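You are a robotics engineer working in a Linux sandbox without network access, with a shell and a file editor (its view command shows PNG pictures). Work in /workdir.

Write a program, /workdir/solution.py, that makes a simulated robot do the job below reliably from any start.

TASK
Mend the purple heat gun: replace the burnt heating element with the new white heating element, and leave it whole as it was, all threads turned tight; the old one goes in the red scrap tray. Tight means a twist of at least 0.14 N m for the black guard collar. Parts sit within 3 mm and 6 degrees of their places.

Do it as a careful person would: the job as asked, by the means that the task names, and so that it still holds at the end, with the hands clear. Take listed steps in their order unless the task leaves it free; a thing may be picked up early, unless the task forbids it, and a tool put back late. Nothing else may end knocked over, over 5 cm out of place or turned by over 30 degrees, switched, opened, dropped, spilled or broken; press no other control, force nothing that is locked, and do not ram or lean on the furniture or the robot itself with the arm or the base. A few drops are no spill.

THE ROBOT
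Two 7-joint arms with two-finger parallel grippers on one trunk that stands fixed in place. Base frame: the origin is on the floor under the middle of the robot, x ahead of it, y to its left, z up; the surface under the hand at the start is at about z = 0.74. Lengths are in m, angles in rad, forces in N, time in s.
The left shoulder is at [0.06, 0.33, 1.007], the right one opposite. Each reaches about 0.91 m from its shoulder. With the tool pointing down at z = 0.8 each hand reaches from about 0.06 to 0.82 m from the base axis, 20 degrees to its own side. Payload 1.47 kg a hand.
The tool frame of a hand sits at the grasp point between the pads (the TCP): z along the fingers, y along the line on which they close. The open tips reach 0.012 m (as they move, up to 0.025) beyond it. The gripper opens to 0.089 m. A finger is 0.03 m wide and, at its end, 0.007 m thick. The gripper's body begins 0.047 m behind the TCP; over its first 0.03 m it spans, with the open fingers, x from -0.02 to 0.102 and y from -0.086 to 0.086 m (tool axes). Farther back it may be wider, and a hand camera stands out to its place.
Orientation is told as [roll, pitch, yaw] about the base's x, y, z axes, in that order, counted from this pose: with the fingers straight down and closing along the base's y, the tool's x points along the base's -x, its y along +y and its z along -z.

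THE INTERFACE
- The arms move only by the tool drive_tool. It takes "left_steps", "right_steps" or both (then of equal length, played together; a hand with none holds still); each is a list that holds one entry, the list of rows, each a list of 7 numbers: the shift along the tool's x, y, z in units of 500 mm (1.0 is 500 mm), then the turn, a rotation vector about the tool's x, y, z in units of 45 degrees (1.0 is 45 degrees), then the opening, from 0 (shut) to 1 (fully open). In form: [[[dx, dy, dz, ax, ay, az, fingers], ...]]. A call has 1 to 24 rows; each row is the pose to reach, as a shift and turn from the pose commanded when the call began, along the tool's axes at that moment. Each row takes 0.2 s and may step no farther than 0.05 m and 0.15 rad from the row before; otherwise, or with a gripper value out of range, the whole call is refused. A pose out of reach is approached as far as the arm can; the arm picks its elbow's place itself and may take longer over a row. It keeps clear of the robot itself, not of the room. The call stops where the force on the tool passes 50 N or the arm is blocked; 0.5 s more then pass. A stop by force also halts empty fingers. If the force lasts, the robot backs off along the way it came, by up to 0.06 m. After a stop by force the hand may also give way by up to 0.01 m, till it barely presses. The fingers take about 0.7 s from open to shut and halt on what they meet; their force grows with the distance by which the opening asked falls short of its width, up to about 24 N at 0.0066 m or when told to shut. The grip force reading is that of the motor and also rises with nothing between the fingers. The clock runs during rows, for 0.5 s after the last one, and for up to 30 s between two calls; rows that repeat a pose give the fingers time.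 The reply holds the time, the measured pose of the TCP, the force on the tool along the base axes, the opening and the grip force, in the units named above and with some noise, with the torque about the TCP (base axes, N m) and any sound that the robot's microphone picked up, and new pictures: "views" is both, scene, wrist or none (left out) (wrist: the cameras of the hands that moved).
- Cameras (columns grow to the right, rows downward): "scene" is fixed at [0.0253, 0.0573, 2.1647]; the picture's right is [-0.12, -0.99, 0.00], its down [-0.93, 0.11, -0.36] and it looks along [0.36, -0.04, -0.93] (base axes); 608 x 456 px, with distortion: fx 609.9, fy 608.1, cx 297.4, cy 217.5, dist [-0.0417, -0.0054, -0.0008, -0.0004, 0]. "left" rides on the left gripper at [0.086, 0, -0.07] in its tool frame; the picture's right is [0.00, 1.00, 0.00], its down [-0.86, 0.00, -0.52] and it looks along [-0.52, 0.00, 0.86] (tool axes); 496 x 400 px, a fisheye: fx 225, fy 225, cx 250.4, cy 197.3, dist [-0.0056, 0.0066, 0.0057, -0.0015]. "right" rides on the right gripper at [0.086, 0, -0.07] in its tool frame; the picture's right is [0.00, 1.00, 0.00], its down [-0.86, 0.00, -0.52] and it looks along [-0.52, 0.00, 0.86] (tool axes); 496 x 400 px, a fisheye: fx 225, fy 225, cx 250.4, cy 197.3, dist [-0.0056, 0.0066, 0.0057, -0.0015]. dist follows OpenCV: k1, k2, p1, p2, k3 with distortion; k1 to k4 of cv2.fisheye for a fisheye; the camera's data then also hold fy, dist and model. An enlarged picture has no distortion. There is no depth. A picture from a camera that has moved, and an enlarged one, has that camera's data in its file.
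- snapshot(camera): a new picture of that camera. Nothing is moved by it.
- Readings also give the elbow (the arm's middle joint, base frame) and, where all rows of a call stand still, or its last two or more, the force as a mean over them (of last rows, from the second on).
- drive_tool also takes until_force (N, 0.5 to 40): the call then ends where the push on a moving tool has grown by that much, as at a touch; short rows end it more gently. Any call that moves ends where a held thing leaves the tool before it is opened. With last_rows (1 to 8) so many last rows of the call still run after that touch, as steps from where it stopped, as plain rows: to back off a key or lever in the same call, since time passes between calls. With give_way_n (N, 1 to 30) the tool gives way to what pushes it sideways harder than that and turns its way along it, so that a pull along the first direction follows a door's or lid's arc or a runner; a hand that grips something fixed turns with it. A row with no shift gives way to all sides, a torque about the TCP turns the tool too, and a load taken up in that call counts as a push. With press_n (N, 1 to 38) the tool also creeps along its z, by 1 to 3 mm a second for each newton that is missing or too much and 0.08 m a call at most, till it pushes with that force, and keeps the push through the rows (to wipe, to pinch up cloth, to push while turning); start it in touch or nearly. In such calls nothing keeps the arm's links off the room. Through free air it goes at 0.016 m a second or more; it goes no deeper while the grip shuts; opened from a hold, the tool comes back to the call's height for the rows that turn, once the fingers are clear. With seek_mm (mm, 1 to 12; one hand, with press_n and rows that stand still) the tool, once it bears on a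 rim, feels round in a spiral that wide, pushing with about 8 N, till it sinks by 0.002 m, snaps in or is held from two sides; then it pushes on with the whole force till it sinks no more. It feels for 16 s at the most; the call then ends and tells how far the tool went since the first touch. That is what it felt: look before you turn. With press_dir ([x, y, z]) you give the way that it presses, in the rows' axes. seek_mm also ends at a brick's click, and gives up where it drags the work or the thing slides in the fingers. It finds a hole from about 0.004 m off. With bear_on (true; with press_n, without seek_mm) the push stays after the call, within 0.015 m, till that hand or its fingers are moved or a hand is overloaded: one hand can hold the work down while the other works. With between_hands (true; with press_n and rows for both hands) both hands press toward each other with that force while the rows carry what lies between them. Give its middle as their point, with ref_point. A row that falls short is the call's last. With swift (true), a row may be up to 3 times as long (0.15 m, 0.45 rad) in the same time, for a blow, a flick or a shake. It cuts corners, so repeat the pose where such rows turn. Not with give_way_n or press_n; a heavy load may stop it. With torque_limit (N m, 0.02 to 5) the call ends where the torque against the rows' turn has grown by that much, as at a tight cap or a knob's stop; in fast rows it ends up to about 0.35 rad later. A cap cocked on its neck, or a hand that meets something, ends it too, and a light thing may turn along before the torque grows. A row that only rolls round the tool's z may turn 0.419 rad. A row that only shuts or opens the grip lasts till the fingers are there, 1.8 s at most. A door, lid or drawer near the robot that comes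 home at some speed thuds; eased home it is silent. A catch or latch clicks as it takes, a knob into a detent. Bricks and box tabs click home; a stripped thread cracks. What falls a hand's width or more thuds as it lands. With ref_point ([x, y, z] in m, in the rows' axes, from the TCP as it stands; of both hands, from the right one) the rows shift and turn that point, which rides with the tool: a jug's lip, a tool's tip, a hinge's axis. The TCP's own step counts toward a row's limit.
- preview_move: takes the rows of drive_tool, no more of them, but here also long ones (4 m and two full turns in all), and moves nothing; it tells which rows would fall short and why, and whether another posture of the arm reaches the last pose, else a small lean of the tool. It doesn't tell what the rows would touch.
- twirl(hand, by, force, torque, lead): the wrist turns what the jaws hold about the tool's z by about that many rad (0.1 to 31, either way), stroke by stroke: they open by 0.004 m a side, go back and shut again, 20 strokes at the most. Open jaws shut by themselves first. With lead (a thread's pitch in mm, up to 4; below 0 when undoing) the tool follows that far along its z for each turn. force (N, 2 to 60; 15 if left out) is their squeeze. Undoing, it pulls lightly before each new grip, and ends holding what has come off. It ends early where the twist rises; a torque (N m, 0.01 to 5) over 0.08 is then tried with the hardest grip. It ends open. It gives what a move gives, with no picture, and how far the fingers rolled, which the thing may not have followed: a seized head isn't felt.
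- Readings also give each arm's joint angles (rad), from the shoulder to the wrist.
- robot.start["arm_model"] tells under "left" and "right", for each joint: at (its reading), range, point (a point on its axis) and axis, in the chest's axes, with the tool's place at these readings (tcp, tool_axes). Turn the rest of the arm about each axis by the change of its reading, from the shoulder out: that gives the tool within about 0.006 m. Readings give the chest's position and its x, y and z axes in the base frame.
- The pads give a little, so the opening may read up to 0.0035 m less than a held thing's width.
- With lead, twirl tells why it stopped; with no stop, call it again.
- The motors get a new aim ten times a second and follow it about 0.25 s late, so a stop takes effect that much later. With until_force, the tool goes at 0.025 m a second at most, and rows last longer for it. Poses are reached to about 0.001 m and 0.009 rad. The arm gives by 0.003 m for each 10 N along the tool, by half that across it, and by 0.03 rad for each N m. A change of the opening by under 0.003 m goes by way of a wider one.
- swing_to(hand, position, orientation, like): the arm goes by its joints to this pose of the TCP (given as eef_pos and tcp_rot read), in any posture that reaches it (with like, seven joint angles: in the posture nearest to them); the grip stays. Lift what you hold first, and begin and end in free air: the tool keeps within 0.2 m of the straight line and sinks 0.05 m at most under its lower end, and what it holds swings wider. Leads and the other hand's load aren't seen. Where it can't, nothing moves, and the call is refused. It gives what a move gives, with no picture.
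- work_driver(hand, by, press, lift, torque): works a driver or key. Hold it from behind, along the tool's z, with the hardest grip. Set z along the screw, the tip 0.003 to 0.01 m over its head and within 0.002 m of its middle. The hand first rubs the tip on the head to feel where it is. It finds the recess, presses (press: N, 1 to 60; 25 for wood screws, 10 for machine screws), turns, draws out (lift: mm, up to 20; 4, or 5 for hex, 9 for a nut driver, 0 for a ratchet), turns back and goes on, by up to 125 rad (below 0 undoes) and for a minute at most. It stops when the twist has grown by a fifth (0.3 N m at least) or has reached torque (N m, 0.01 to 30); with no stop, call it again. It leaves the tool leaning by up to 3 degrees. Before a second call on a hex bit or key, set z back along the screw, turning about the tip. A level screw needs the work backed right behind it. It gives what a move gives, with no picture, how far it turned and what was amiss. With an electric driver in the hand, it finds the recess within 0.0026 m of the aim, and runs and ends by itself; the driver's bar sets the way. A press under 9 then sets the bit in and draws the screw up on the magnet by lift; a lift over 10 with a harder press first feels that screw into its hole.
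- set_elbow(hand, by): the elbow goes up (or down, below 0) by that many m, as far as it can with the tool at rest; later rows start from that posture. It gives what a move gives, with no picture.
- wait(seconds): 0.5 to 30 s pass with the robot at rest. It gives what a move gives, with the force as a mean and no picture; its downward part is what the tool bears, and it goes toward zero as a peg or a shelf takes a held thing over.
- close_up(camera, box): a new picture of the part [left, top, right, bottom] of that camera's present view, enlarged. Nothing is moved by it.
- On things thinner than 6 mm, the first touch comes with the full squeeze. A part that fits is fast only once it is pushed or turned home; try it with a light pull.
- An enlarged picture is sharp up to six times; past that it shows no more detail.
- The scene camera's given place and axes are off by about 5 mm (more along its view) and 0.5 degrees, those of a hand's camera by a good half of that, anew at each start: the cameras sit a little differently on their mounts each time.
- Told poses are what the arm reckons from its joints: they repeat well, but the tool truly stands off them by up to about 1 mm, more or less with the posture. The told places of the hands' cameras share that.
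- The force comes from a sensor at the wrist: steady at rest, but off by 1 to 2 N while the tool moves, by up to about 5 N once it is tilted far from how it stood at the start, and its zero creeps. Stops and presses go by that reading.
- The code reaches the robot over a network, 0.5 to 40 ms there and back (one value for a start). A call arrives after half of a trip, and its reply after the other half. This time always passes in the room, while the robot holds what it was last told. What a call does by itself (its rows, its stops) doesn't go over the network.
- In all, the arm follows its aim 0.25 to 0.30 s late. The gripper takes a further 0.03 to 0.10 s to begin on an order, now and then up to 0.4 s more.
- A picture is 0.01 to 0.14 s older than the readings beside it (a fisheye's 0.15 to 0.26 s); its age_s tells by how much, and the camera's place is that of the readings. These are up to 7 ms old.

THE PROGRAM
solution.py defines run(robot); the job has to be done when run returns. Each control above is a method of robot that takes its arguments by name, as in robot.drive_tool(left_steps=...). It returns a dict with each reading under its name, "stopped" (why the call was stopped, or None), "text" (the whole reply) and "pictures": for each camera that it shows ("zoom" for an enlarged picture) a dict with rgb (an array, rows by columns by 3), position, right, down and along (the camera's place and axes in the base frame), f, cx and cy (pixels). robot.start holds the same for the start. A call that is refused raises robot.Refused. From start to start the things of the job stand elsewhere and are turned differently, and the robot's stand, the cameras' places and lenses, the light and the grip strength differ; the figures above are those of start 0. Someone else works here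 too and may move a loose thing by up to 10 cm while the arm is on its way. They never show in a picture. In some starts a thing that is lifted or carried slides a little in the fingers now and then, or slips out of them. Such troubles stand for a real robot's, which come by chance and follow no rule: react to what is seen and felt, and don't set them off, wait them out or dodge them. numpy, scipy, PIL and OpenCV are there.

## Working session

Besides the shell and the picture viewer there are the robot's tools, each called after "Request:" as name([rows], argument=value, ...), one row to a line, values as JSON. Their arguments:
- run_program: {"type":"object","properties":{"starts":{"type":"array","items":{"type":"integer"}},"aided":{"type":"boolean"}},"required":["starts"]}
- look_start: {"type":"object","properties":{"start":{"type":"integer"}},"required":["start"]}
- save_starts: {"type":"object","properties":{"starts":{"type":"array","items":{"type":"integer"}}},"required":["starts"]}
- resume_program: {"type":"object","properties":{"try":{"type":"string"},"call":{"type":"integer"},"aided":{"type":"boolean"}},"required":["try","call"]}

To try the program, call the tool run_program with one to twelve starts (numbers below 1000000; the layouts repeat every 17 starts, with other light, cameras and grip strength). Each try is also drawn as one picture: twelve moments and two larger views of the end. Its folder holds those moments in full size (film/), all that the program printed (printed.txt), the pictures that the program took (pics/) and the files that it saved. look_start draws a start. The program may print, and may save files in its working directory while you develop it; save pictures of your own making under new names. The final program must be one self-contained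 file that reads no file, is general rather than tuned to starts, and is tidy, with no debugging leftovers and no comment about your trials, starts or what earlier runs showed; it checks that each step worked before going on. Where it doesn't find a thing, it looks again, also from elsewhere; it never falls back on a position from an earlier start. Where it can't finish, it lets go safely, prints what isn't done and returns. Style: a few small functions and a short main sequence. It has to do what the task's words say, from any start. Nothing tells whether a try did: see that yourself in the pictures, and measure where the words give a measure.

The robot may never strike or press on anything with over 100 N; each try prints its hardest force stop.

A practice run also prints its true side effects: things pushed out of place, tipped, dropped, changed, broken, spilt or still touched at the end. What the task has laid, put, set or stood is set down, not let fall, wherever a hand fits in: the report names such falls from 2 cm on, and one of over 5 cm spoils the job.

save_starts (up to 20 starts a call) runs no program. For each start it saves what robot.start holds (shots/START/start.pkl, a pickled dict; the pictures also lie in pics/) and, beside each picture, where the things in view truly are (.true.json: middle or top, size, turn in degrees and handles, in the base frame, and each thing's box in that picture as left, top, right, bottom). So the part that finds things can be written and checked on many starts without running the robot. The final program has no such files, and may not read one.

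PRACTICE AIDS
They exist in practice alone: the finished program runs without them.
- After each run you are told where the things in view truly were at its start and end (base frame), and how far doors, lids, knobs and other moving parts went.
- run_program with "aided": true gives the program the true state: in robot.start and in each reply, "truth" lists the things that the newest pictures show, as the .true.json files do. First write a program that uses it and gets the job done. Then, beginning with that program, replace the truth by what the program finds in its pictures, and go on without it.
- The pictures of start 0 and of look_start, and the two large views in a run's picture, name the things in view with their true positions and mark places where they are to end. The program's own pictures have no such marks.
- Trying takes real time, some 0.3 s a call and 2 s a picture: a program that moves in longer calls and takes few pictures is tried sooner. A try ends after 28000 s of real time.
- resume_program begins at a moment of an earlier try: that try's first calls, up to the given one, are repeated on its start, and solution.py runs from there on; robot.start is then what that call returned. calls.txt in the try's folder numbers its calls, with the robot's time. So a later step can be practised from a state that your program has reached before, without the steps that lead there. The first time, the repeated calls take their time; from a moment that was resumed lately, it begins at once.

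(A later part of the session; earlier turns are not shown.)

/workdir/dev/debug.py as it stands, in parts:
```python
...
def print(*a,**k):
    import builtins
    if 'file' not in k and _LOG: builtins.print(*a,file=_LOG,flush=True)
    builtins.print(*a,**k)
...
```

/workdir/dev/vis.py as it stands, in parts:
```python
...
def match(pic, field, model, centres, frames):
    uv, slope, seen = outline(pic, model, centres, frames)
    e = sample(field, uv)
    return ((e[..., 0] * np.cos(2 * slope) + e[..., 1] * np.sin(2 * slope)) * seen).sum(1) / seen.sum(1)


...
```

```bash
cd /workdir; ls runs | tail -20; ls runs/031_start65 | head -50; grep -v "^ *call" runs/031_start65/log.txt | sed -n 1,140p | cut -c1-220
```

```text
029_start35
029_start8
030_start44
030_start46
030_start49
030_start51
030_start54
030_start57
031_start60
031_start61
031_start62
031_start63
031_start64
031_start65
031_start66
031_start67
031_start69
031_start70
031_start72
031_start73
001_tube.pkl
002_tube.pkl
003_tube.pkl
004_tube.pkl
005_tube.pkl
006_tube.pkl
007_tube.pkl
008_tube.pkl
009_tube.pkl
010_tube.pkl
011_white.pkl
012_white.pkl
013_white.pkl
014_white.pkl
015_white.pkl
016_tube.pkl
017_collar.pkl
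018_collar.pkl
019_tube.pkl
020_tube.pkl
021_tube.pkl
022_tube.pkl
023_tube.pkl
024_tube.pkl
025_tube.pkl
026_tube.pkl
027_tube.pkl
028_tube.pkl
029_tube.pkl
030_tube.pkl
031_tube.pkl
032_tube.pkl
033_tube.pkl
034_tube.pkl
035_tube.pkl
036_tube.pkl
037_tube.pkl
038_tube.pkl
039_tube.pkl
040_tube.pkl
041_tube.pkl
042_tube.pkl
043_tube.pkl
044_tube.pkl
045_tube.pkl
046_tube.pkl
047_tube.pkl
048_tube.pkl
049_tube.pkl
050_tube.pkl
== step 0 find the heat gun and the tray call 4 t 2.1
   patch is_red 0.0203 [ 0.579 -0.173  0.76 ]
   patch is_red 0.0191 [ 0.591 -0.182  0.76 ]
   patch is_purple 0.0059 [0.574 0.071 0.81 ]
   patch is_purple 0.0062 [0.602 0.074 0.81 ]
   travel l [0.512 0.104 1.1  ] [ 0.    0.   -0.06] 6s [ 1.   0.1 -0.6  1.5  0.1  1.5 -2.8] find_nozzle<survey
001 t7 l tube 1.37 [0.5966, 0.1188, 0.895] d[-5.4 44.6 -4. ] [-0.  0.  0.] err [ 1.6 -1.2 -4. ] tilt 0 yaw -90.0 | 1s find_nozzle<survey
   travel r [0.615 0.127 1.017] [ 0.   -0.61  0.4 ] 15s [ 0.7  0.5  0.   1.5 -0.4  0.6 -2.6] calibrate<survey
002 t21 r tube 1.46 [0.5984, 0.1197, 0.8991] d[1.8 0.9 0.1] [-0.  0.  0.] err [ 3.4 -0.3  0.1] tilt 0 yaw -90.0 | 1s calibrate<survey
003 t24 r tube 1.44 [0.5988, 0.1181, 0.8991] d[ 2.2 -0.7  0.1] [-0.  0.  0.] err [ 3.8 -1.9  0.1] tilt 0 yaw -90.0 | 1s calibrate<survey
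004 t26 r tube 1.48 [0.5983, 0.1171, 0.8994] d[ 1.7 -1.7  0.4] [-0.  0.  0.] err [ 3.3 -2.9  0.4] tilt 0 yaw -90.0 | 1s calibrate<survey
   cal right [0.596 0.118 0.932] [-2.2 -0.1  1.4] [-0.    0.04  0.  ]
   travel l [0.596 0.119 0.977] [0.   0.   3.42] 28s [ 0.4  0.4  0.   1.6 -0.   1.2  0.7] calibrate<survey
005 t41 l tube 1.54 [0.5914, 0.1174, 0.895] d[-4.7 -1.1 -4. ] [-0.  0.  0.] err [-3.6 -2.6 -4. ] tilt 0 yaw -90.0 | 1s calibrate<survey
006 t45 l tube 1.65 [0.593, 0.1216, 0.8953] d[-3.1  3.1 -3.7] [-0.  0.  0.] err [-2.   1.6 -3.7] tilt 0 yaw -90.0 | 1s calibrate<survey
007 t49 l tube 1.61 [0.5968, 0.1201, 0.8957] d[ 0.8  1.6 -3.3] [-0.  0.  0.] err [ 1.8  0.1 -3.3] tilt 0 yaw -90.0 | 1s calibrate<survey
008 t52 l tube 1.55 [0.5982, 0.1195, 0.8975] d[ 2.2  1.  -1.5] [-0.  0.  0.] err [ 3.2 -0.5 -1.5] tilt 0 yaw -90.0 | 1s calibrate<survey
009 t55 l tube 1.57 [0.5973, 0.1214, 0.8974] d[ 1.3  2.9 -1.6] [-0.  0.  0.] err [ 2.3  1.4 -1.6] tilt 0 yaw -90.0 | 1s calibrate<survey
010 t57 l tube 1.47 [0.596, 0.1232, 0.8974] d[-0.   4.6 -1.6] [-0.  0.  0.] err [ 1.   3.2 -1.6] tilt 0 yaw -90.0 | 1s calibrate<survey
   cal left [0.594 0.119 0.932] [-2.8 -0.7  3.4] [-0.04  0.03  0.13]
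== step 1 lay out the white element call 42 t 57.2
   travel l [0.474 0.219 1.025] [0.   0.   0.34] 3s [-0.  -0.2  0.2  2.1  0.   1.3 -2.6] search<lay_out
011 t60 l white  1.25 [0.418, 0.1826, 0.7556] d[-56.  -36.4   0.6] [-12.2   2.1  -0. ] err [-5.  -0.4  2.6] tilt 90 yaw -102.0 | 4s spy<search<lay_out
012 t60 l white  1.80 [0.4196, 0.1812, 0.7546] d[ 1.7 -1.4 -0.4] [-12.2   1.4  -0. ] err [-3.4 -1.8  1.6] tilt 90 yaw -102.0 | 4s spy<search<lay_out
   travel l [0.408 0.184 0.822] [0.   0.   2.93] 14s [ 0.4 -0.   0.   2.6  0.   0.6  0.2] close_in<pick<lay_out
013 t84 l white  1.29 [0.4228, 0.1823, 0.7533] d[ 3.2  1.1 -1.7] [-12.3  -0.3  -0.2] err [-0.2 -0.7  0.3] tilt 90 yaw -102.0 | 3s confirm<close_in<pick<lay_out
   grasp l white element [0.4111, 0.1849, 0.7702] [0.   0.01 2.93] open 0.026 load -0.3 room 0.0200 clutter 7
   travel l [ 0.424 -0.102  0.835] [ 0.    0.   -1.57] 15s [ 0.6  0.5  0.3  1.8 -0.2  0.9  2.6] set_down<put_aside<lay_out
014 t107 l white  1.07 [0.4229, -0.0894, 0.8181] d[ 0.  -0.3 13.7] [-0.2  0.2  0. ] err [-1.1 -0.4  0.1] tilt 90 yaw 0.0 | 2s measure_hold<set_down<put_aside<lay_out
015 t107 l white  1.16 [0.4229, -0.089, 0.8192] d[0.  0.4 1.1] [ 0.2 -0.4  1. ] err [-1.1  0.   1.2] tilt 90 yaw 0.0 | 1s measure_hold<set_down<put_aside<lay_out
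   touch True l [0.4243, -0.1023, 0.7705] open 0.0257 set_down<put_aside<lay_out
== step 2 unscrew the collar call 69 t 126.3
   travel l [0.594 0.119 0.977] [0.   0.   0.22] 11s [ 0.4  0.3 -0.1  1.6  0.   1.2 -2.6] over_gun<sight<unscrew<pick<take_off
016 t138 l tube 1.59 [0.5944, 0.1189, 0.8987] d[ 0.4 -0.1 -0.3] [-0.  0.  0.] err [-0.6 -1.1 -0.3] tilt 0 yaw -90.0 | 1s sight<unscrew<pick<take_off
   >> 196.7 left ['fingers rolled: -14.835', 'strokes: 5', 'stopped: it has come off its thread and is still held'] twirl<unscrew<pick<take_off
   travel l [0.424 0.21  0.841] [0.  0.  0.2] 21s [ 0.5 -0.1 -0.1  2.5 -0.   0.7 -2.6] set_down<put_aside<take_off
017 t218 l collar 1.29 [0.4251, 0.2102, 0.8169] d[ 0.5 -0.2 11.1] [-0.1  0.9 -0. ] err [-0.9 -0.8 -0.1] tilt 0 yaw 87.0 | 2s measure_hold<set_down<put_aside<take_off
018 t218 l collar 1.17 [0.4252, 0.2103, 0.8171] d[0.1 0.  0.2] [ 0.5 -0.  -0. ] err [-0.8 -0.7  0.1] tilt 0 yaw 87.0 | 1s measure_hold<set_down<put_aside<take_off
   touch True l [0.4237, 0.2103, 0.7797] open 0.0505 set_down<put_aside<take_off
== step 3 take off the tube call 95 t 234.8
   travel l [0.594 0.119 0.966] [0.   0.   0.22] 4s [ 0.4  0.4 -0.1  1.6  0.   1.2 -2.6] close_in<pick<take_off
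019 t241 l tube 1.75 [0.5925, 0.119, 0.8994] d[-1.9  0.1  0.7] [-0.3  1.   0. ] err [-1.5 -1.   0.4] tilt 0 yaw -89.0 | 0s confirm<close_in<pick<take_off
   grasp l tube [0.5925, 0.119, 0.9164] [0.   0.   0.23] open 0.0319 load -0.0 room -0.0217 clutter 7
   >> 254.1 left ['stopped in row 4 (left hand): the held thing left the tool'] drive<travel<set_down<put_aside<take_off
TROUBLE ('the tube slipped out of the fingers',) lose<drive<travel<set_down<put_aside<take_off call 108
   travel l [0.424 0.06  0.855] [ 0.   -0.02  0.2 ] 5s [ 0.5  0.1 -0.   1.8  0.   1.2 -2.4] set_down<put_aside<take_off
Trouble: the tube slipped out of the fingers
   travel l [0.517 0.091 1.025] [0.   0.   0.12] 1s [ 0.5  0.1  0.   1.7 -0.   1.3 -2.5] search<recover
020 t255 l tube 0.87 [0.4227, 0.1964, 0.771] d[-94.2 105.6  -4. ] [-0.  0.  0.] err [-171.3   77.4 -128. ] tilt 0 yaw -90.0 | 3s spy<search<recover
021 t255 l tube 0.83 [0.6078, -0.0149, 0.7603] d[ 17.7   7.4 -14.7] [ 89.4 -37.4  89.7] err [  13.8 -133.9 -138.7] tilt 0 yaw -90.0 | 3s spy<search<recover
022 t255 l tube 0.71 [0.6182, 0.1268, 0.7575] d[ -7.   -2.8 -17.5] [-93.7 -24.  -91.5] err [  24.2    7.8 -141.5] tilt 0 yaw -90.0 | 3s spy<search<recover
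   travel l [0.434 0.12  1.025] [0.   0.   0.09] 10s [ 0.5 -0.2  0.   2.1  0.   1.2 -2.5] search<recover
023 t265 l tube 0.82 [0.4133, 0.2015, 0.7585] d[-21.1  81.5 -16.5] [-86.6  45.9 -92.5] err [-180.7   82.5 -140.5] tilt 0 yaw -90.0 | 3s spy<search<recover
024 t265 l tube 0.85 [0.299, 0.1374, 0.7602] d[ -0.3 -21.3 -14.8] [-178.8   87.8   -1.2] err [-295.    18.4 -138.8] tilt 0 yaw -90.0 | 3s spy<search<recover
025 t265 l tube 0.83 [0.2988, -0.0131, 0.7543] d[ -0.5 -25.  -20.7] [176.2  87.8   3.8] err [-295.2 -132.1 -144.7] tilt 0 yaw -90.0 | 3s spy<search<recover
   travel l [0.635 0.127 1.025] [0.   0.   0.26] 10s [ 0.4  0.5 -0.   1.2  0.   1.4 -2.6] search<recover
026 t276 l tube 0.80 [0.7056, 0.2314, 0.761] d[ 51.3 111.4 -14. ] [95.2 17.4 88.4] err [ 111.6  112.4 -138. ] tilt 0 yaw -90.0 | 3s spy<search<recover
027 t276 l tube 0.73 [0.7091, 0.2313, 0.7595] d[  3.5  -0.  -15.5] [95.2 16.9 88.5] err [ 115.1  112.3 -139.5] tilt 0 yaw -90.0 | 3s spy<search<recover
028 t276 l tube 0.75 [0.6239, 0.1266, 0.7544] d[ -6.3 -12.3 -20.6] [-85.4 -20.7 -88.4] err [  29.9    7.6 -144.6] tilt 0 yaw -90.0 | 3s spy<search<recover
   travel l [0.434 0.36  1.025] [0.   0.   0.68] 11s [ 0.2 -0.4 -0.3  2.2 -0.1  1.3 -2.5] search<recover
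029 t287 l tube 0.95 [0.3683, 0.2475, 0.7589] d[ -66.  -112.5  -16.1] [  0.5 -85.    0.5] err [-225.7  128.5 -140.1] tilt 0 yaw -90.0 | 3s spy<search<recover
030 t287 l tube 0.94 [0.3675, 0.2473, 0.7598] d[ -0.9  -0.2 -15.2] [ -0.1 -85.1  -0.1] err [-226.5  128.3 -139.2] tilt 0 yaw -90.0 | 3s spy<search<recover
031 t287 l tube 0.91 [0.5569, 0.3259, 0.7621] d[  1.3   0.  -12.9] [89.7  0.1 90. ] err [ -37.1  206.9 -136.9] tilt 0 yaw -90.0 | 3s spy<search<recover
   travel l [0.654 0.36  1.025] [0.   0.   0.65] 11s [ 0.2  0.4 -0.3  1.3  0.1  1.4 -2.6] search<recover
032 t298 l tube 1.04 [0.6005, 0.325, 0.7622] d[-53.9 -35.  -12.8] [88.   0.2 90. ] err [   6.5  206.  -136.8] tilt 0 yaw -90.0 | 4s spy<search<recover
033 t298 l tube 0.91 [0.5837, 0.3083, 0.7622] d[-16.8 -16.7 -12.8] [  1.6  85.  178.4] err [ -10.3  189.3 -136.8] tilt 0 yaw -90.0 | 2s spy<search<recover
034 t298 l tube 0.64 [0.7366, 0.4413, 0.758] d[  8.6  -3.9 -17. ] [-85.  -25.7 -87.8] err [ 142.6  322.3 -141. ] tilt 0 yaw -90.0 | 3s spy<search<recover
   travel r [ 0.434 -0.12   1.025] [ 0.    0.   -0.09] 282s [ 0.2 -0.2  0.3  2.1  0.   1.3 -2.6] search<recover
035 t313 r tube 0.83 [0.3054, -0.0303, 0.7582] d[-128.9   89.7  -16.8] [171.5  88.5   8.5] err [-288.6 -149.3 -140.8] tilt 0 yaw -90.0 | 4s spy<search<recover
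036 t313 r tube 0.89 [0.305, -0.0378, 0.7596] d[ -0.4  -7.5 -15.4] [179.6  88.2   0.4] err [-289.  -156.8 -139.4] tilt 0 yaw -90.0 | 3s spy<search<recover
037 t313 r tube 0.77 [0.3049, -0.1116, 0.7559] d[ -0.3  -2.2 -19.1] [165.6  88.4  14.4] err [-289.1 -230.6 -143.1] tilt 0 yaw -90.0 | 3s spy<search<recover
   travel r [ 0.635 -0.127  1.025] [ 0.    0.   -0.26] 11s [ 0.2  0.5  0.2  1.2 -0.1  1.4 -2.5] search<recover
038 t324 r tube 0.79 [0.6092, 0.0071, 0.7553] d[-45.2 127.1 -19.7] [-160.2   87.3  -19.8] err [  15.2 -111.9 -143.7] tilt 0 yaw -90.0 | 4s spy<search<recover
039 t324 r tube 0.59 [0.6123, -0.2401, 0.7619] d[ -1.2   2.8 -13.1] [157.1  84.6  23. ] err [  18.3 -359.1 -137.1] tilt 0 yaw -90.0 | 3s spy<search<recover
040 t324 r tube 0.70 [0.6341, -0.1349, 0.7602] d[ 21.8 -16.1 -14.8] [-89.   -0.1 -90. ] err [  40.1 -253.9 -138.8] tilt 0 yaw -90.0 | 3s spy<search<recover
   travel r [ 0.434 -0.36   1.025] [ 0.    0.   -0.68] 12s [-0.1 -0.3 -0.   2.2 -0.   1.3 -2.5] search<recover
041 t335 r tube 1.02 [0.3713, -0.4444, 0.7622] d[-63.1 -84.4 -12.8] [ -9.6 -86.   -9.6] err [-222.7 -563.4 -136.8] tilt 0 yaw -90.0 | 4s spy<search<recover
042 t335 r tube 0.89 [0.3711, -0.4454, 0.7583] d[ -0.2  -1.  -16.7] [ -6.2 -85.3  -6.3] err [-222.9 -564.4 -140.7] tilt 0 yaw -90.0 | 3s spy<search<recover
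043 t335 r tube 0.71 [0.3051, -0.3647, 0.7602] d[  0.1   1.  -14.8] [176.   85.2   4. ] err [-288.9 -483.7 -138.8] tilt 0 yaw -90.0 | 3s spy<search<recover
   travel r [ 0.654 -0.36   1.025] [ 0.    0.   -0.65] 11s [-0.1  0.4  0.   1.3 -0.   1.4 -2.5] search<recover
044 t346 r tube 0.81 [0.7867, -0.3033, 0.7621] d[132.3  56.7 -12.9] [-92.  -12.3 -90.4] err [ 192.7 -422.3 -136.9] tilt 0 yaw -90.0 | 4s spy<search<recover
045 t346 r tube 0.73 [0.8057, -0.311, 0.7592] d[ 19.   -7.7 -15.8] [84.9 14.4 91.3] err [ 211.7 -430.  -139.8] tilt 0 yaw -90.0 | 3s spy<search<recover
046 t346 r tube 0.61 [0.6692, -0.4844, 0.7545] d[  2.2  -3.2 -20.5] [ -18.1   84.8 -161.9] err [  75.2 -603.4 -144.5] tilt 0 yaw -90.0 | 3s spy<search<recover
   travel l [0.517 0.091 1.025] [0.   0.   2.12] 53s [-0.1  0.1  0.6  1.7 -0.1  1.3 -0.5] search<recover
047 t363 l tube 1.02 [0.6274, 0.2155, 0.7543] d[110.5 124.8 -20.7] [-99.6 -58.7 -98.2] err [  33.4   96.5 -144.7] tilt 0 yaw -90.0 | 3s spy<search<recover
048 t363 l tube 0.92 [0.6242, 0.216, 0.7543] d[ -3.3   0.5 -20.7] [-93.6 -82.1 -93.6] err [  30.2   97.  -144.7] tilt 0 yaw -90.0 | 3s spy<search<recover
049 t363 l tube 0.81 [0.44, 0.187, 0.771] d[ 1.5  7.5 -4. ] [-0.  0.  0.] err [-154.   68. -128.] tilt 0 yaw -90.0 | 3s spy<search<recover
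   travel l [0.434 0.12  1.025] [0.   0.   2.09] 10s [-0.1 -0.2  0.6  2.1  0.1  1.3 -0.6] search<recover
050 t373 l tube 0.85 [0.432, 0.1897, 0.7731] d[-2.3 69.7 -1.9] [-0.  0.  0.] err [-162.    70.7 -125.9] tilt 0 yaw -90.0 | 3s spy<search<recover
051 t373 l tube 0.73 [0.3255, 0.1295, 0.7572] d[ -1.8   0.5 -17.8] [91.  -0.7 90. ] err [-268.5   10.5 -141.8] tilt 0 yaw -90.0 | 3s spy<search<recover
052 t373 l tube 0.68 [0.5572, 0.1302, 0.7595] d[  0.2   0.9 -15.5] [-92.1   0.9 -90. ] err [ -36.8   11.2 -139.5] tilt 0 yaw -90.0 | 3s spy<search<recover
   travel l [0.635 0.127 1.025] [0.   0.   2.26] 11s [ 0.   0.5  0.5  1.2 -0.3  1.5 -0.4] search<recover
053 t384 l tube 0.80 [0.5872, 0.1241, 0.7551] d[-67.1   4.1 -19.9] [90.6 66.3 89.4] err [  -6.8    5.1 -143.9] tilt 0 yaw -90.0 | 4s spy<search<recover
054 t384 l tube 0.65 [0.5256, 0.1518, 0.7546] d[-15.9   1.1 -20.4] [-89.7  39.6 -90.2] err [ -68.4   32.8 -144.4] tilt 0 yaw -90.0 | 3s spy<search<recover
055 t384 l tube 0.80 [0.5461, 0.2205, 0.7554] d[ -9.4   4.4 -19.6] [ 89.7 -39.8  89.8] err [ -47.9  101.5 -143.6] tilt 0 yaw -90.0 | 3s spy<search<recover
   travel l [0.434 0.36  1.025] [0.   0.   2.68] 12s [-0.4 -0.4  0.3  2.2  0.1  1.3 -0.7] search<recover
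056 t396 l tube 1.00 [0.5675, 0.3274, 0.7622] d[133.1 -32.6 -12.8] [86.5 -0.7 90. ] err [ -26.5  208.4 -136.8] tilt 0 yaw -90.0 | 4s spy<search<recover
057 t396 l tube 1.02 [0.5675, 0.3267, 0.7611] d[  0.1  -0.6 -13.9] [86.3 -0.3 90. ] err [ -26.5  207.7 -137.9] tilt 0 yaw -90.0 | 3s spy<search<recover
== step 3 take off the tube call 163 t 395.8
== step 4 put the burnt element in the tray call 163 t 395.8
   travel l [0.594 0.179 0.868] [ 0.   -0.9  -1.57] 15s [ 0.1  0.5 -0.1  1.9  1.1  1.2  0.9] gun_held<pick<fetch<scrap
   travel r [0.584 0.119 0.965] [ 0.   -0.61  0.  ] 7s [ 0.8  0.5  0.   1.6 -0.7  0.8 -1.9] close_in<pick<fetch<scrap
058 t436 r burnt  0.18 [0.5922, 0.121, 0.8832] d[-1.8  2.  -6.3] [-1.   4.5 -0. ] err [-1.8  1.  -6.8] tilt 0 yaw -89.0 | 1s confirm<close_in<pick<fetch<scrap
   travel l [0.594 0.119 1.012] [0.   0.   0.22] 19s [ 0.4  0.3 -0.1  1.5  0.   1.3 -2.6] over_gun<fell_back<search<pick<fetch<scrap
059 t460 l socket 0.24 [0.5884, 0.1236, 0.867] d[-6.   4.8 -3. ] [-0.   0.  17.8]  | 0s fell_back<search<pick<fetch<scrap
060 t460 l burnt  0.19 [0.601, 0.1242, 0.8895] d[6.6 5.4 0. ] [-0.  0.  0.] err [ 7.   4.2 -0.5] tilt 0 yaw -89.0 | 1s fell_back<search<pick<fetch<scrap
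   travel l [0.594 0.119 1.025] [0.   0.   0.22] 2s [ 0.4  0.3 -0.1  1.4  0.   1.4 -2.6] search<pick<fetch<scrap
061 t462 l burnt  0.34 [0.685, 0.1326, 0.7564] d[91.  13.6  1.4] [179.6   4.4   0. ] err [  91.    12.6 -133.6] tilt 0 yaw -89.0 | 4s spy<search<pick<fetch<scrap
062 t462 l burnt  0.21 [0.6963, 0.1277, 0.7511] d[11.3 -4.9 -3.9] [-7.2  5.   0. ] err [ 102.3    7.7 -138.9] tilt 0 yaw -89.0 | 3s spy<search<pick<fetch<scrap
063 t462 l burnt  0.22 [0.6181, 0.1105, 0.7764] d[-15.8  16.8  21.4] [180. -90.   0.] err [  24.1   -9.5 -113.6] tilt 0 yaw -89.0 | 3s spy<search<pick<fetch<scrap
   travel l [0.635 0.127 1.025] [0.   0.   0.26] 11s [ 0.4  0.5 -0.1  1.2  0.   1.4 -2.6] search<pick<fetch<scrap
064 t473 l burnt  0.36 [0.6454, 0.145, 0.7559] d[-9.  25.   0.9] [-129.8    3.5    0. ] err [  51.4   25.  -134.1] tilt 0 yaw -89.0 | 4s spy<search<pick<fetch<scrap
065 t473 l burnt  0.27 [0.6468, 0.1286, 0.7518] d[  1.4 -16.5  -3.2] [153.4  -4.1   0. ] err [  52.8    8.6 -138.2] tilt 0 yaw -89.0 | 3s spy<search<pick<fetch<scrap
   travel l [0.434 0.12  1.025] [0.   0.   0.09] 8s [ 0.5 -0.2  0.   2.   0.   1.3 -2.5] search<pick<fetch<scrap
066 t481 l burnt  0.39 [0.4355, 0.2311, 0.751] d[  1.2 111.1  -4. ] [54.5 -1.1  0. ] err [-158.5  111.1 -139. ] tilt 0 yaw -89.0 | 4s spy<search<pick<fetch<scrap
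   travel l [0.654 0.36  1.025] [0.   0.   0.65] 6s [ 0.2  0.4 -0.3  1.3  0.1  1.4 -2.6] search<pick<fetch<scrap
067 t487 l burnt  0.48 [0.7327, 0.3126, 0.7713] d[ 78.3 -47.4  16.3] [180. -90.   0.] err [ 138.7  192.6 -118.7] tilt 0 yaw -89.0 | 4s spy<search<pick<fetch<scrap
068 t487 l burnt  0.43 [0.7554, 0.3106, 0.7522] d[22.7 -2.  -2.8] [-1.1  3.7  0. ] err [ 161.4  190.6 -137.8] tilt 0 yaw -89.0 | 3s spy<search<pick<fetch<scrap
069 t487 l burnt  0.30 [0.7172, 0.3657, 0.751] d[13.8 -3.1 -4. ] [105.   -3.9   0. ] err [ 123.2  245.7 -139. ] tilt 0 yaw -89.0 | 3s spy<search<pick<fetch<scrap
   travel l [0.434 0.36  1.025] [0.   0.   0.68] 11s [ 0.2 -0.4 -0.2  2.2 -0.1  1.3 -2.4] search<pick<fetch<scrap
070 t499 l burnt  0.29 [0.4202, 0.2286, 0.7765] d[ -14.2 -131.4   21.5] [180. -90.   0.] err [-173.8  108.6 -113.5] tilt 0 yaw -89.0 | 4s spy<search<pick<fetch<scrap
   travel r [ 0.635 -0.127  1.025] [ 0.    0.   -0.26] 61s [ 0.2  0.5  0.2  1.2 -0.1  1.4 -2.5] search<pick<fetch<scrap
071 t508 r burnt  0.21 [0.5874, 0.0076, 0.7685] d[-66.9 127.6  13.5] [180. -90.   0.] err [  -6.6 -112.4 -121.5] tilt 0 yaw -89.0 | 3s spy<search<pick<fetch<scrap
   travel r [ 0.434 -0.12   1.025] [ 0.    0.   -0.09] 6s [ 0.2 -0.2  0.3  2.1  0.   1.2 -2.6] search<pick<fetch<scrap
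072 t514 r burnt  0.41 [0.4248, -0.1019, 0.7554] d[-9.6 18.1  0.4] [88.8  4.8  0. ] err [-169.2 -221.9 -134.6] tilt 0 yaw -89.0 | 4s spy<search<pick<fetch<scrap
073 t514 r burnt  0.09 [0.4241, -0.1052, 0.756] d[-0.4 13.8  1. ] [87.3  3.3 -0. ] err [-169.9 -225.2 -134. ] tilt 0 yaw -89.0 | 3s spy<search<pick<fetch<scrap
   travel r [ 0.654 -0.36   1.025] [ 0.    0.   -0.65] 9s [-0.1  0.4  0.   1.3 -0.   1.4 -2.5] search<pick<fetch<scrap
074 t523 r burnt  0.29 [0.7771, -0.2853, 0.7765] d[122.7  74.7  21.5] [180. -90.   0.] err [ 183.1 -405.3 -113.5] tilt 0 yaw -89.0 | 3s spy<search<pick<fetch<scrap
075 t523 r burnt  0.19 [0.7888, -0.2963, 0.7588] d[ 11.7 -11.    3.8] [-165.4    5.     0. ] err [ 194.8 -416.3 -131.2] tilt 0 yaw -89.0 | 2s spy<search<pick<fetch<scrap
   travel r [ 0.434 -0.36   1.025] [ 0.    0.   -0.68] 8s [-0.1 -0.4 -0.   2.2 -0.   1.3 -2.5] search<pick<fetch<scrap
076 t531 r burnt  0.20 [0.5336, -0.24, 0.7687] d[ 99.2 120.   13.7] [180. -90.   0.] err [ -60.4 -360.  -121.3] tilt 0 yaw -89.0 | 4s spy<search<pick<fetch<scrap
   travel l [0.594 0.119 1.025] [0.   0.   2.22] 35s [ 0.   0.4  0.4  1.4 -0.2  1.4 -0.4] search<pick<fetch<scrap
077 t540 l burnt  0.29 [0.5798, 0.1291, 0.7764] d[-14.2  10.1  21.4] [180. -90.   0.] err [ -14.2    9.1 -113.6] tilt 0 yaw -89.0 | 4s spy<search<pick<fetch<scrap
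078 t540 l burnt  0.23 [0.7418, 0.2238, 0.7548] d[14.  22.4 -0.2] [99.5 -1.7  0. ] err [ 147.8  103.8 -135.2] tilt 0 yaw -89.0 | 3s spy<search<pick<fetch<scrap
   travel l [0.635 0.127 1.025] [0.   0.   2.26] 8s [ 0.1  0.5  0.4  1.2 -0.2  1.5 -0.4] search<pick<fetch<scrap
079 t548 l burnt  0.36 [0.5677, 0.127, 0.7764] d[-86.7   7.   21.4] [180. -90.   0.] err [ -26.3    7.  -113.6] tilt 0 yaw -89.0 | 4s spy<search<pick<fetch<scrap
080 t548 l burnt  0.25 [0.5649, 0.1293, 0.7688] d[ 1.6 23.8 13.8] [180. -90.   0.] err [ -29.1    9.3 -121.2] tilt 0 yaw -89.0 | 3s spy<search<pick<fetch<scrap
081 t548 l burnt  0.21 [0.7425, 0.2221, 0.758] d[ 5.9 20.9  3. ] [-59.    1.6  -0. ] err [ 148.5  102.1 -132. ] tilt 0 yaw -89.0 | 3s spy<search<pick<fetch<scrap
   travel l [0.434 0.12  1.025] [0.   0.   2.09] 11s [ 0.  -0.2  0.4  2.1  0.1  1.2 -0.6] search<pick<fetch<scrap
082 t559 l burnt  0.42 [0.3283, 0.0665, 0.7564] d[-106.1  -53.5    1.4] [-88.4  -5.    0. ] err [-265.7  -53.5 -133.6] tilt 0 yaw -89.0 | 3s spy<search<pick<fetch<scrap
```

```bash
cd /workdir; cat dev/debug.py; cat dev/res.sh; cat dev/mk.sh
```

```text
# ======== debug
import pickle as _pk, time as _time, traceback as _tb, sys as _sys
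import warnings; warnings.simplefilter('ignore')
np.set_printoptions(suppress=True, precision=3, linewidth=170)
_N=[0]; _LAST={}; _CALLS=[0]; _RESUME=None; _LOG=open('log.txt','w') if _sys.argv[0]!='-c' else None
def _log(*a): print(*a,file=_LOG,flush=True)
def print(*a,**k):
    import builtins
    if 'file' not in k and _LOG: builtins.print(*a,file=_LOG,flush=True)
    builtins.print(*a,**k)
_KEY={'collar':'black guard','tube':'steel','burnt element':'burnt','white element':'white'}
def _who():
    return '<'.join(f.name for f in _tb.extract_stack()[::-1][2:] if f.filename==__file__ and not f.name.startswith(('_','<')) and f.name not in ('run','go','note','attempt','see'))[:52]
_note=Hand.note
def _n(s,r):
    s.reply=r
    odd=[l.split('; the commanded')[0][:150] for l in r['text'].split('\n') if not l.startswith(('left_','right_','chest','time_s','right joints','left joints','taken')) and 'as much as was asked' not in l and 'pictures' not in l]
    if odd: _log('   >>',r['time_s'],s.side,odd,_who())
    return _note(s,r)
Hand.note=_n
class _R:
    def __init__(s,r): s._r=r
    def __getattr__(s,k):
        a=getattr(s._r,k)
        if k in ('start','Refused'): return a
        def f(**kw):
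            _CALLS[0]+=1
            if _CALLS[0]>620: print('CAP'); raise SystemExit
            r=a(**kw)
            if k in ('snapshot','close_up'): _LAST['truth']=r.get('truth'); _LAST['hand']=_LAST.get(kw['camera'])
            return r
        return f
_run=run
def run(robot): _run(_R(robot))
_plan=plan
def plan(b):
    steps=_plan(b); first=0; _LAST['bench']=b
    parts=[*b.parts,b.socket]
    if _RESUME:
        first,st=_pk.loads(bytes.fromhex(_RESUME)); _CALLS[0]+=st['calls']
        for k,v in st['bench'].items(): setattr(b,k,None if v is None else np.array(v))
        for p,v in zip(parts,st['poses']): p.pose=v and Pose(np.array(v[0]),np.array(v[1]))
        for h,v in zip(b.hands,st['cal']): h.camera_error=np.array(v)
        b.fitter=getattr(b,st['fitter'])
        if first>5: b.left.sounds.append('snap')
    def wrapped(i,name,f):
        def _g():
            if i not in _LAST and i:
                _LAST[i]=1
                st=dict(calls=_CALLS[0],fitter=b.fitter.side,bench={k:getattr(b,k).tolist() for k in ('gun','tray','handle')},poses=[p.pose and (p.pose[0].tolist(),p.pose[1].tolist()) for p in parts],cal=[h.camera_error.tolist() for h in b.hands])
                _pk.dump(st,open('state%d.pk'%i,'wb'))
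            _LAST['step']=i
            _log('== step',i,name,'call',_CALLS[0],'t',max(h.reply['time_s'] for h in b.hands)); return f()
        return _g
    return [(n,wrapped(i,n,f)) for i,(n,f) in enumerate(steps) if i>=first]
_hi=Hand.__init__
def _h(s,robot,side,snd): _LAST[side]=s; _hi(s,robot,side,snd)
Hand.__init__=_h
_best=best_fits
def best_fits(picture,part,guesses,**kw):
    t=_time.process_time(); out=_best(picture,part,guesses,**kw); h=_LAST['hand']; _N[0]+=1; score,pose=out[0]; guess=guesses[0][0]
    T=[x for x in _LAST.get('truth') or [] if x['name'].startswith(_KEY.get(part.name,'?')) and 'centre' in x]
    err='err %s tilt %s yaw %s'%(((pose.centre-T[0]['centre'])*1000).round(1),T[0]['tilt'],T[0]['yaw']) if T else ''
    d=Rotation.from_matrix(guess.frame.T@pose.frame).as_euler('XYZ',degrees=True).round(1)
    _log('%03d t%.0f %s %s %.2f %s d%s %s %s | %.0fs %s'%(_N[0],h.reply['time_s'],h.side[0],part.name[:6],score,pose.centre.round(4).tolist(),((pose.centre-guess.centre)*1000).round(1),d,err,_time.process_time()-t,_who()))
    _pk.dump(dict(picture,tag=part.name,side=h.side,pos=h.pos,truth=_LAST.get('truth') or [],guesses=[(tuple(g),s) for g,s in guesses],kw=kw,out=[(s,tuple(p)) for s,p in out],edges=part.edges,who=_who()),open('%03d_%s.pkl'%(_N[0],part.name.split()[0]),'wb'))
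    return out
_patch=patch
def patch(picture,coloured,z):
    a,m=_patch(picture,coloured,z); _log('   patch',coloured.__name__,round(a,4),m); return a,m
_touch=Hand.touch
def _t(s,depth,force=2.5):
    o=_touch(s,depth,force); _log('   touch',o,s.side[0],s.pos.round(4).tolist(),'open',s.opening,_who()); return o
Hand.touch=_t
_travel=Hand.travel
def _s(s,pos,angles):
    t=s.reply['time_s']; j=s.joints.copy()
    try: _travel(s,pos,angles)
    finally: _log('   travel',s.side[0],pos.round(3),np.round(angles,2),'%.0fs'%(s.reply['time_s']-t),s.joints.round(1),_who())
Hand.travel=_s
_pf=Hand.pose_for
def _p(s,goal):
    p,a=_pf(s,goal); _log('   aim',p.round(4).tolist(),a.round(3)); return p,a
Hand.pose_for=_p
_init=Trouble.__init__
def _i(s,*a): _init(s,*a); print('TROUBLE',a,_who(),'call',_CALLS[0])
Trouble.__init__=_i
_cal=Bench.calibrate
def _c(s,h): _cal(s,h); _log('   cal',h.side,s.gun.round(4),(h.camera_error[:3]*1000).round(1),np.degrees(h.camera_error[3:]).round(2))
Bench.calibrate=_c
_gr=Hand.grasp
def _g2(s,part,pos):
    try: _gr(s,part,pos)
    finally: _log('   grasp',s.side[0],part.name,pos.round(4).tolist(),s.angles.round(2),'open',s.opening,'load',s.load,'room %.4f'%_LAST['bench'].room(part,pos,s.angles),'clutter',len(_LAST['bench'].clutter))
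Hand.grasp=_g2
#!/bin/bash
# res.sh RUN STEP [extra]
cd /workdir
python - <<P > /tmp/res.py
import pickle,sys
st=pickle.load(open('runs/$1/state$2.pk','rb')); print('_RESUME=%r'%pickle.dumps(($2,st),protocol=2).hex()); print('resume',"$1",'call',st['calls'],file=sys.stderr)
P
dev/mk.sh /tmp/res.py $3
#!/bin/bash
cd /workdir; cat dev/main.py dev/debug.py $@ > solution.py; python -c "import solution"
```

```bash
cd /workdir; grep -h "fell_back" runs/0[23]*/log.txt | grep -v travel | cut -c1-200 | head -60; echo; echo "true tube scores (err<8mm), lowest:"; python - <<'P'
import re,glob
import numpy as np
rows=[];false=[]
for f in sorted(glob.glob('runs/0[23]*/log.txt')):
    if int(f.split('/')[1][:3])<26: continue
    for l in open(f):
        m=re.match(r'\d+ t\d+ . (\w+) +([\d.]+) .* err \[(.*?)\] tilt (\d+).*\| \d+s (.*)',l)
        if m and m[1]=='tube':
            e=np.linalg.norm(np.array(m[3].split(),float))
            (rows if e<9 else false).append((float(m[2]),f.split('/')[1],m[4],m[5],round(e,1)))
rows.sort(); false.sort(reverse=True)
for r in rows[:25]: print(r)
print(len(rows)); 
for r in false[:15]: print(r)
P
```

```text
017 t208 r collar 0.85 [0.6452, -0.0309, 0.8754] d[ -0.8   0.  -26.6] [-0.8  1.6  0. ] err [ 1.2  0.1 -0.6] tilt 0 yaw -65.0 | 1s fell_back<search<recover
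047 t551 r collar 0.94 [0.5446, -0.032, 0.8705] d[  0.4   0.9 -31.5] [-0.8  1.2  0. ] err [-1.4 -1.   0.5] tilt 0 yaw -128.0 | 1s fell_back<search<recover
059 t460 l socket 0.24 [0.5884, 0.1236, 0.867] d[-6.   4.8 -3. ] [-0.   0.  17.8]  | 0s fell_back<search<pick<fetch<scrap
060 t460 l burnt  0.19 [0.601, 0.1242, 0.8895] d[6.6 5.4 0. ] [-0.  0.  0.] err [ 7.   4.2 -0.5] tilt 0 yaw -89.0 | 1s fell_back<search<pick<fetch<scrap
100 t639 l socket 0.22 [0.5884, 0.1241, 0.8698] d[-6.   5.2 -0.2] [-0.   0.   8.9]  | 0s fell_back<search<recover
101 t639 l burnt  0.19 [0.6012, 0.124, 0.8895] d[6.8 5.1 0. ] [-0.  0.  0.] err [ 7.2  4.  -0.5] tilt 0 yaw -89.0 | 1s fell_back<search<recover
140 t817 l socket 0.22 [0.5884, 0.1237, 0.867] d[-6.   4.8 -3. ] [-0.   0.   1.5]  | 0s fell_back<search<recover
141 t817 l burnt  0.20 [0.6009, 0.1241, 0.8895] d[6.5 5.2 0. ] [-0.  0.  0.] err [ 6.9  4.1 -0.5] tilt 0 yaw -89.0 | 1s fell_back<search<recover
184 t1012 l socket 0.26 [0.5908, 0.1155, 0.8671] d[-3.5 -3.3 -2.9] [ -0.    0.  -15.1]  | 1s fell_back<search<recover
185 t1012 l burnt  0.18 [0.6019, 0.1244, 0.8895] d[7.6 5.5 0. ] [-0.  0.  0.] err [ 7.9  4.4 -0.5] tilt 0 yaw -89.0 | 1s fell_back<search<recover
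226 t1192 l socket 0.21 [0.5884, 0.1233, 0.8672] d[-6.   4.4 -2.8] [-0.  0. 15.]  | 0s fell_back<search<recover
227 t1192 l burnt  0.17 [0.6022, 0.1245, 0.8895] d[7.9 5.6 0. ] [-0.  0.  0.] err [ 8.2  4.5 -0.5] tilt 0 yaw -89.0 | 1s fell_back<search<recover
267 t1369 l socket 0.23 [0.5884, 0.1129, 0.8684] d[-6.  -6.  -1.6] [-0.   0.   3.4]  | 0s fell_back<search<recover
268 t1369 l burnt  0.18 [0.6013, 0.124, 0.8895] d[6.9 5.1 0. ] [-0.  0.  0.] err [ 7.3  4.  -0.5] tilt 0 yaw -89.0 | 1s fell_back<search<recover

true tube scores (err<8mm), lowest:
(1.02, '031_start60', '0', 'find_nozzle<survey', np.float64(4.6))
(1.11, '029_start8', '94', 'confirm<close_in<pick<fetch<put_on<refit_tube', np.float64(4.7))
(1.14, '030_start54', '0', 'find_nozzle<survey', np.float64(4.4))
(1.18, '031_start62', '0', 'find_nozzle<survey', np.float64(5.9))
(1.22, '030_start44', '0', 'sight<refit_tube', np.float64(1.0))
(1.25, '030_start44', '0', 'calibrate<survey', np.float64(3.4))
(1.25, '030_start44', '0', 'calibrate<survey', np.float64(3.6))
(1.26, '029_start8', '1', 'measure_hold<set_down<put_aside<fetch<put_on<refit_t', np.float64(1.5))
(1.26, '030_start44', '0', 'find_nozzle<survey', np.float64(4.0))
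(1.26, '030_start49', '0', 'find_nozzle<survey', np.float64(4.3))
(1.26, '031_start72', '0', 'calibrate<survey', np.float64(4.7))
(1.27, '029_start33', '0', 'find_nozzle<survey', np.float64(5.7))
(1.27, '030_start44', '0', 'calibrate<survey', np.float64(3.5))
(1.27, '030_start54', '0', 'sight<refit_collar', np.float64(0.7))
(1.27, '031_start62', '0', 'calibrate<survey', np.float64(5.1))
(1.28, '026_start33', '0', 'find_nozzle<survey', np.float64(5.8))
(1.28, '030_start46', '0', 'find_nozzle<survey', np.float64(7.7))
(1.28, '030_start54', '0', 'calibrate<survey', np.float64(2.9))
(1.28, '031_start62', '0', 'calibrate<survey', np.float64(5.3))
(1.28, '031_start69', '0', 'calibrate<survey', np.float64(6.0))
(1.29, '030_start44', '0', 'sight<put_on<refit_collar', np.float64(0.8))
(1.3, '030_start49', '0', 'calibrate<survey', np.float64(2.5))
(1.3, '031_start66', '0', 'find_nozzle<survey', np.float64(8.6))
(1.31, '030_start44', '0', 'sight<unscrew<pick<take_off', np.float64(0.6))
(1.32, '026_start12', '0', 'find_nozzle<survey', np.float64(5.1))
618
(1.67, '031_start60', '0', 'calibrate<survey', np.float64(9.5))
(1.57, '031_start60', '0', 'calibrate<survey', np.float64(9.2))
(1.46, '031_start60', '0', 'calibrate<survey', np.float64(9.9))
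(1.38, '031_start60', '0', 'calibrate<survey', np.float64(9.5))
(1.22, '031_start72', '0', 'find_nozzle<survey', np.float64(10.4))
(1.04, '031_start65', '0', 'spy<search<recover', np.float64(247.4))
(1.02, '031_start65', '0', 'spy<search<recover', np.float64(621.1))
(1.02, '031_start65', '0', 'spy<search<recover', np.float64(250.7))
(1.02, '031_start65', '0', 'spy<search<recover', np.float64(177.1))
(1.02, '029_start8', '94', 'spy<search<recover', np.float64(369.6))
(1.0, '031_start65', '0', 'spy<search<recover', np.float64(250.7))
(0.95, '031_start65', '0', 'spy<search<recover', np.float64(295.1))
(0.95, '029_start8', '94', 'spy<search<recover', np.float64(249.1))
(0.94, '031_start65', '0', 'spy<search<recover', np.float64(295.2))
(0.92, '031_start65', '0', 'spy<search<recover', np.float64(176.8))
```

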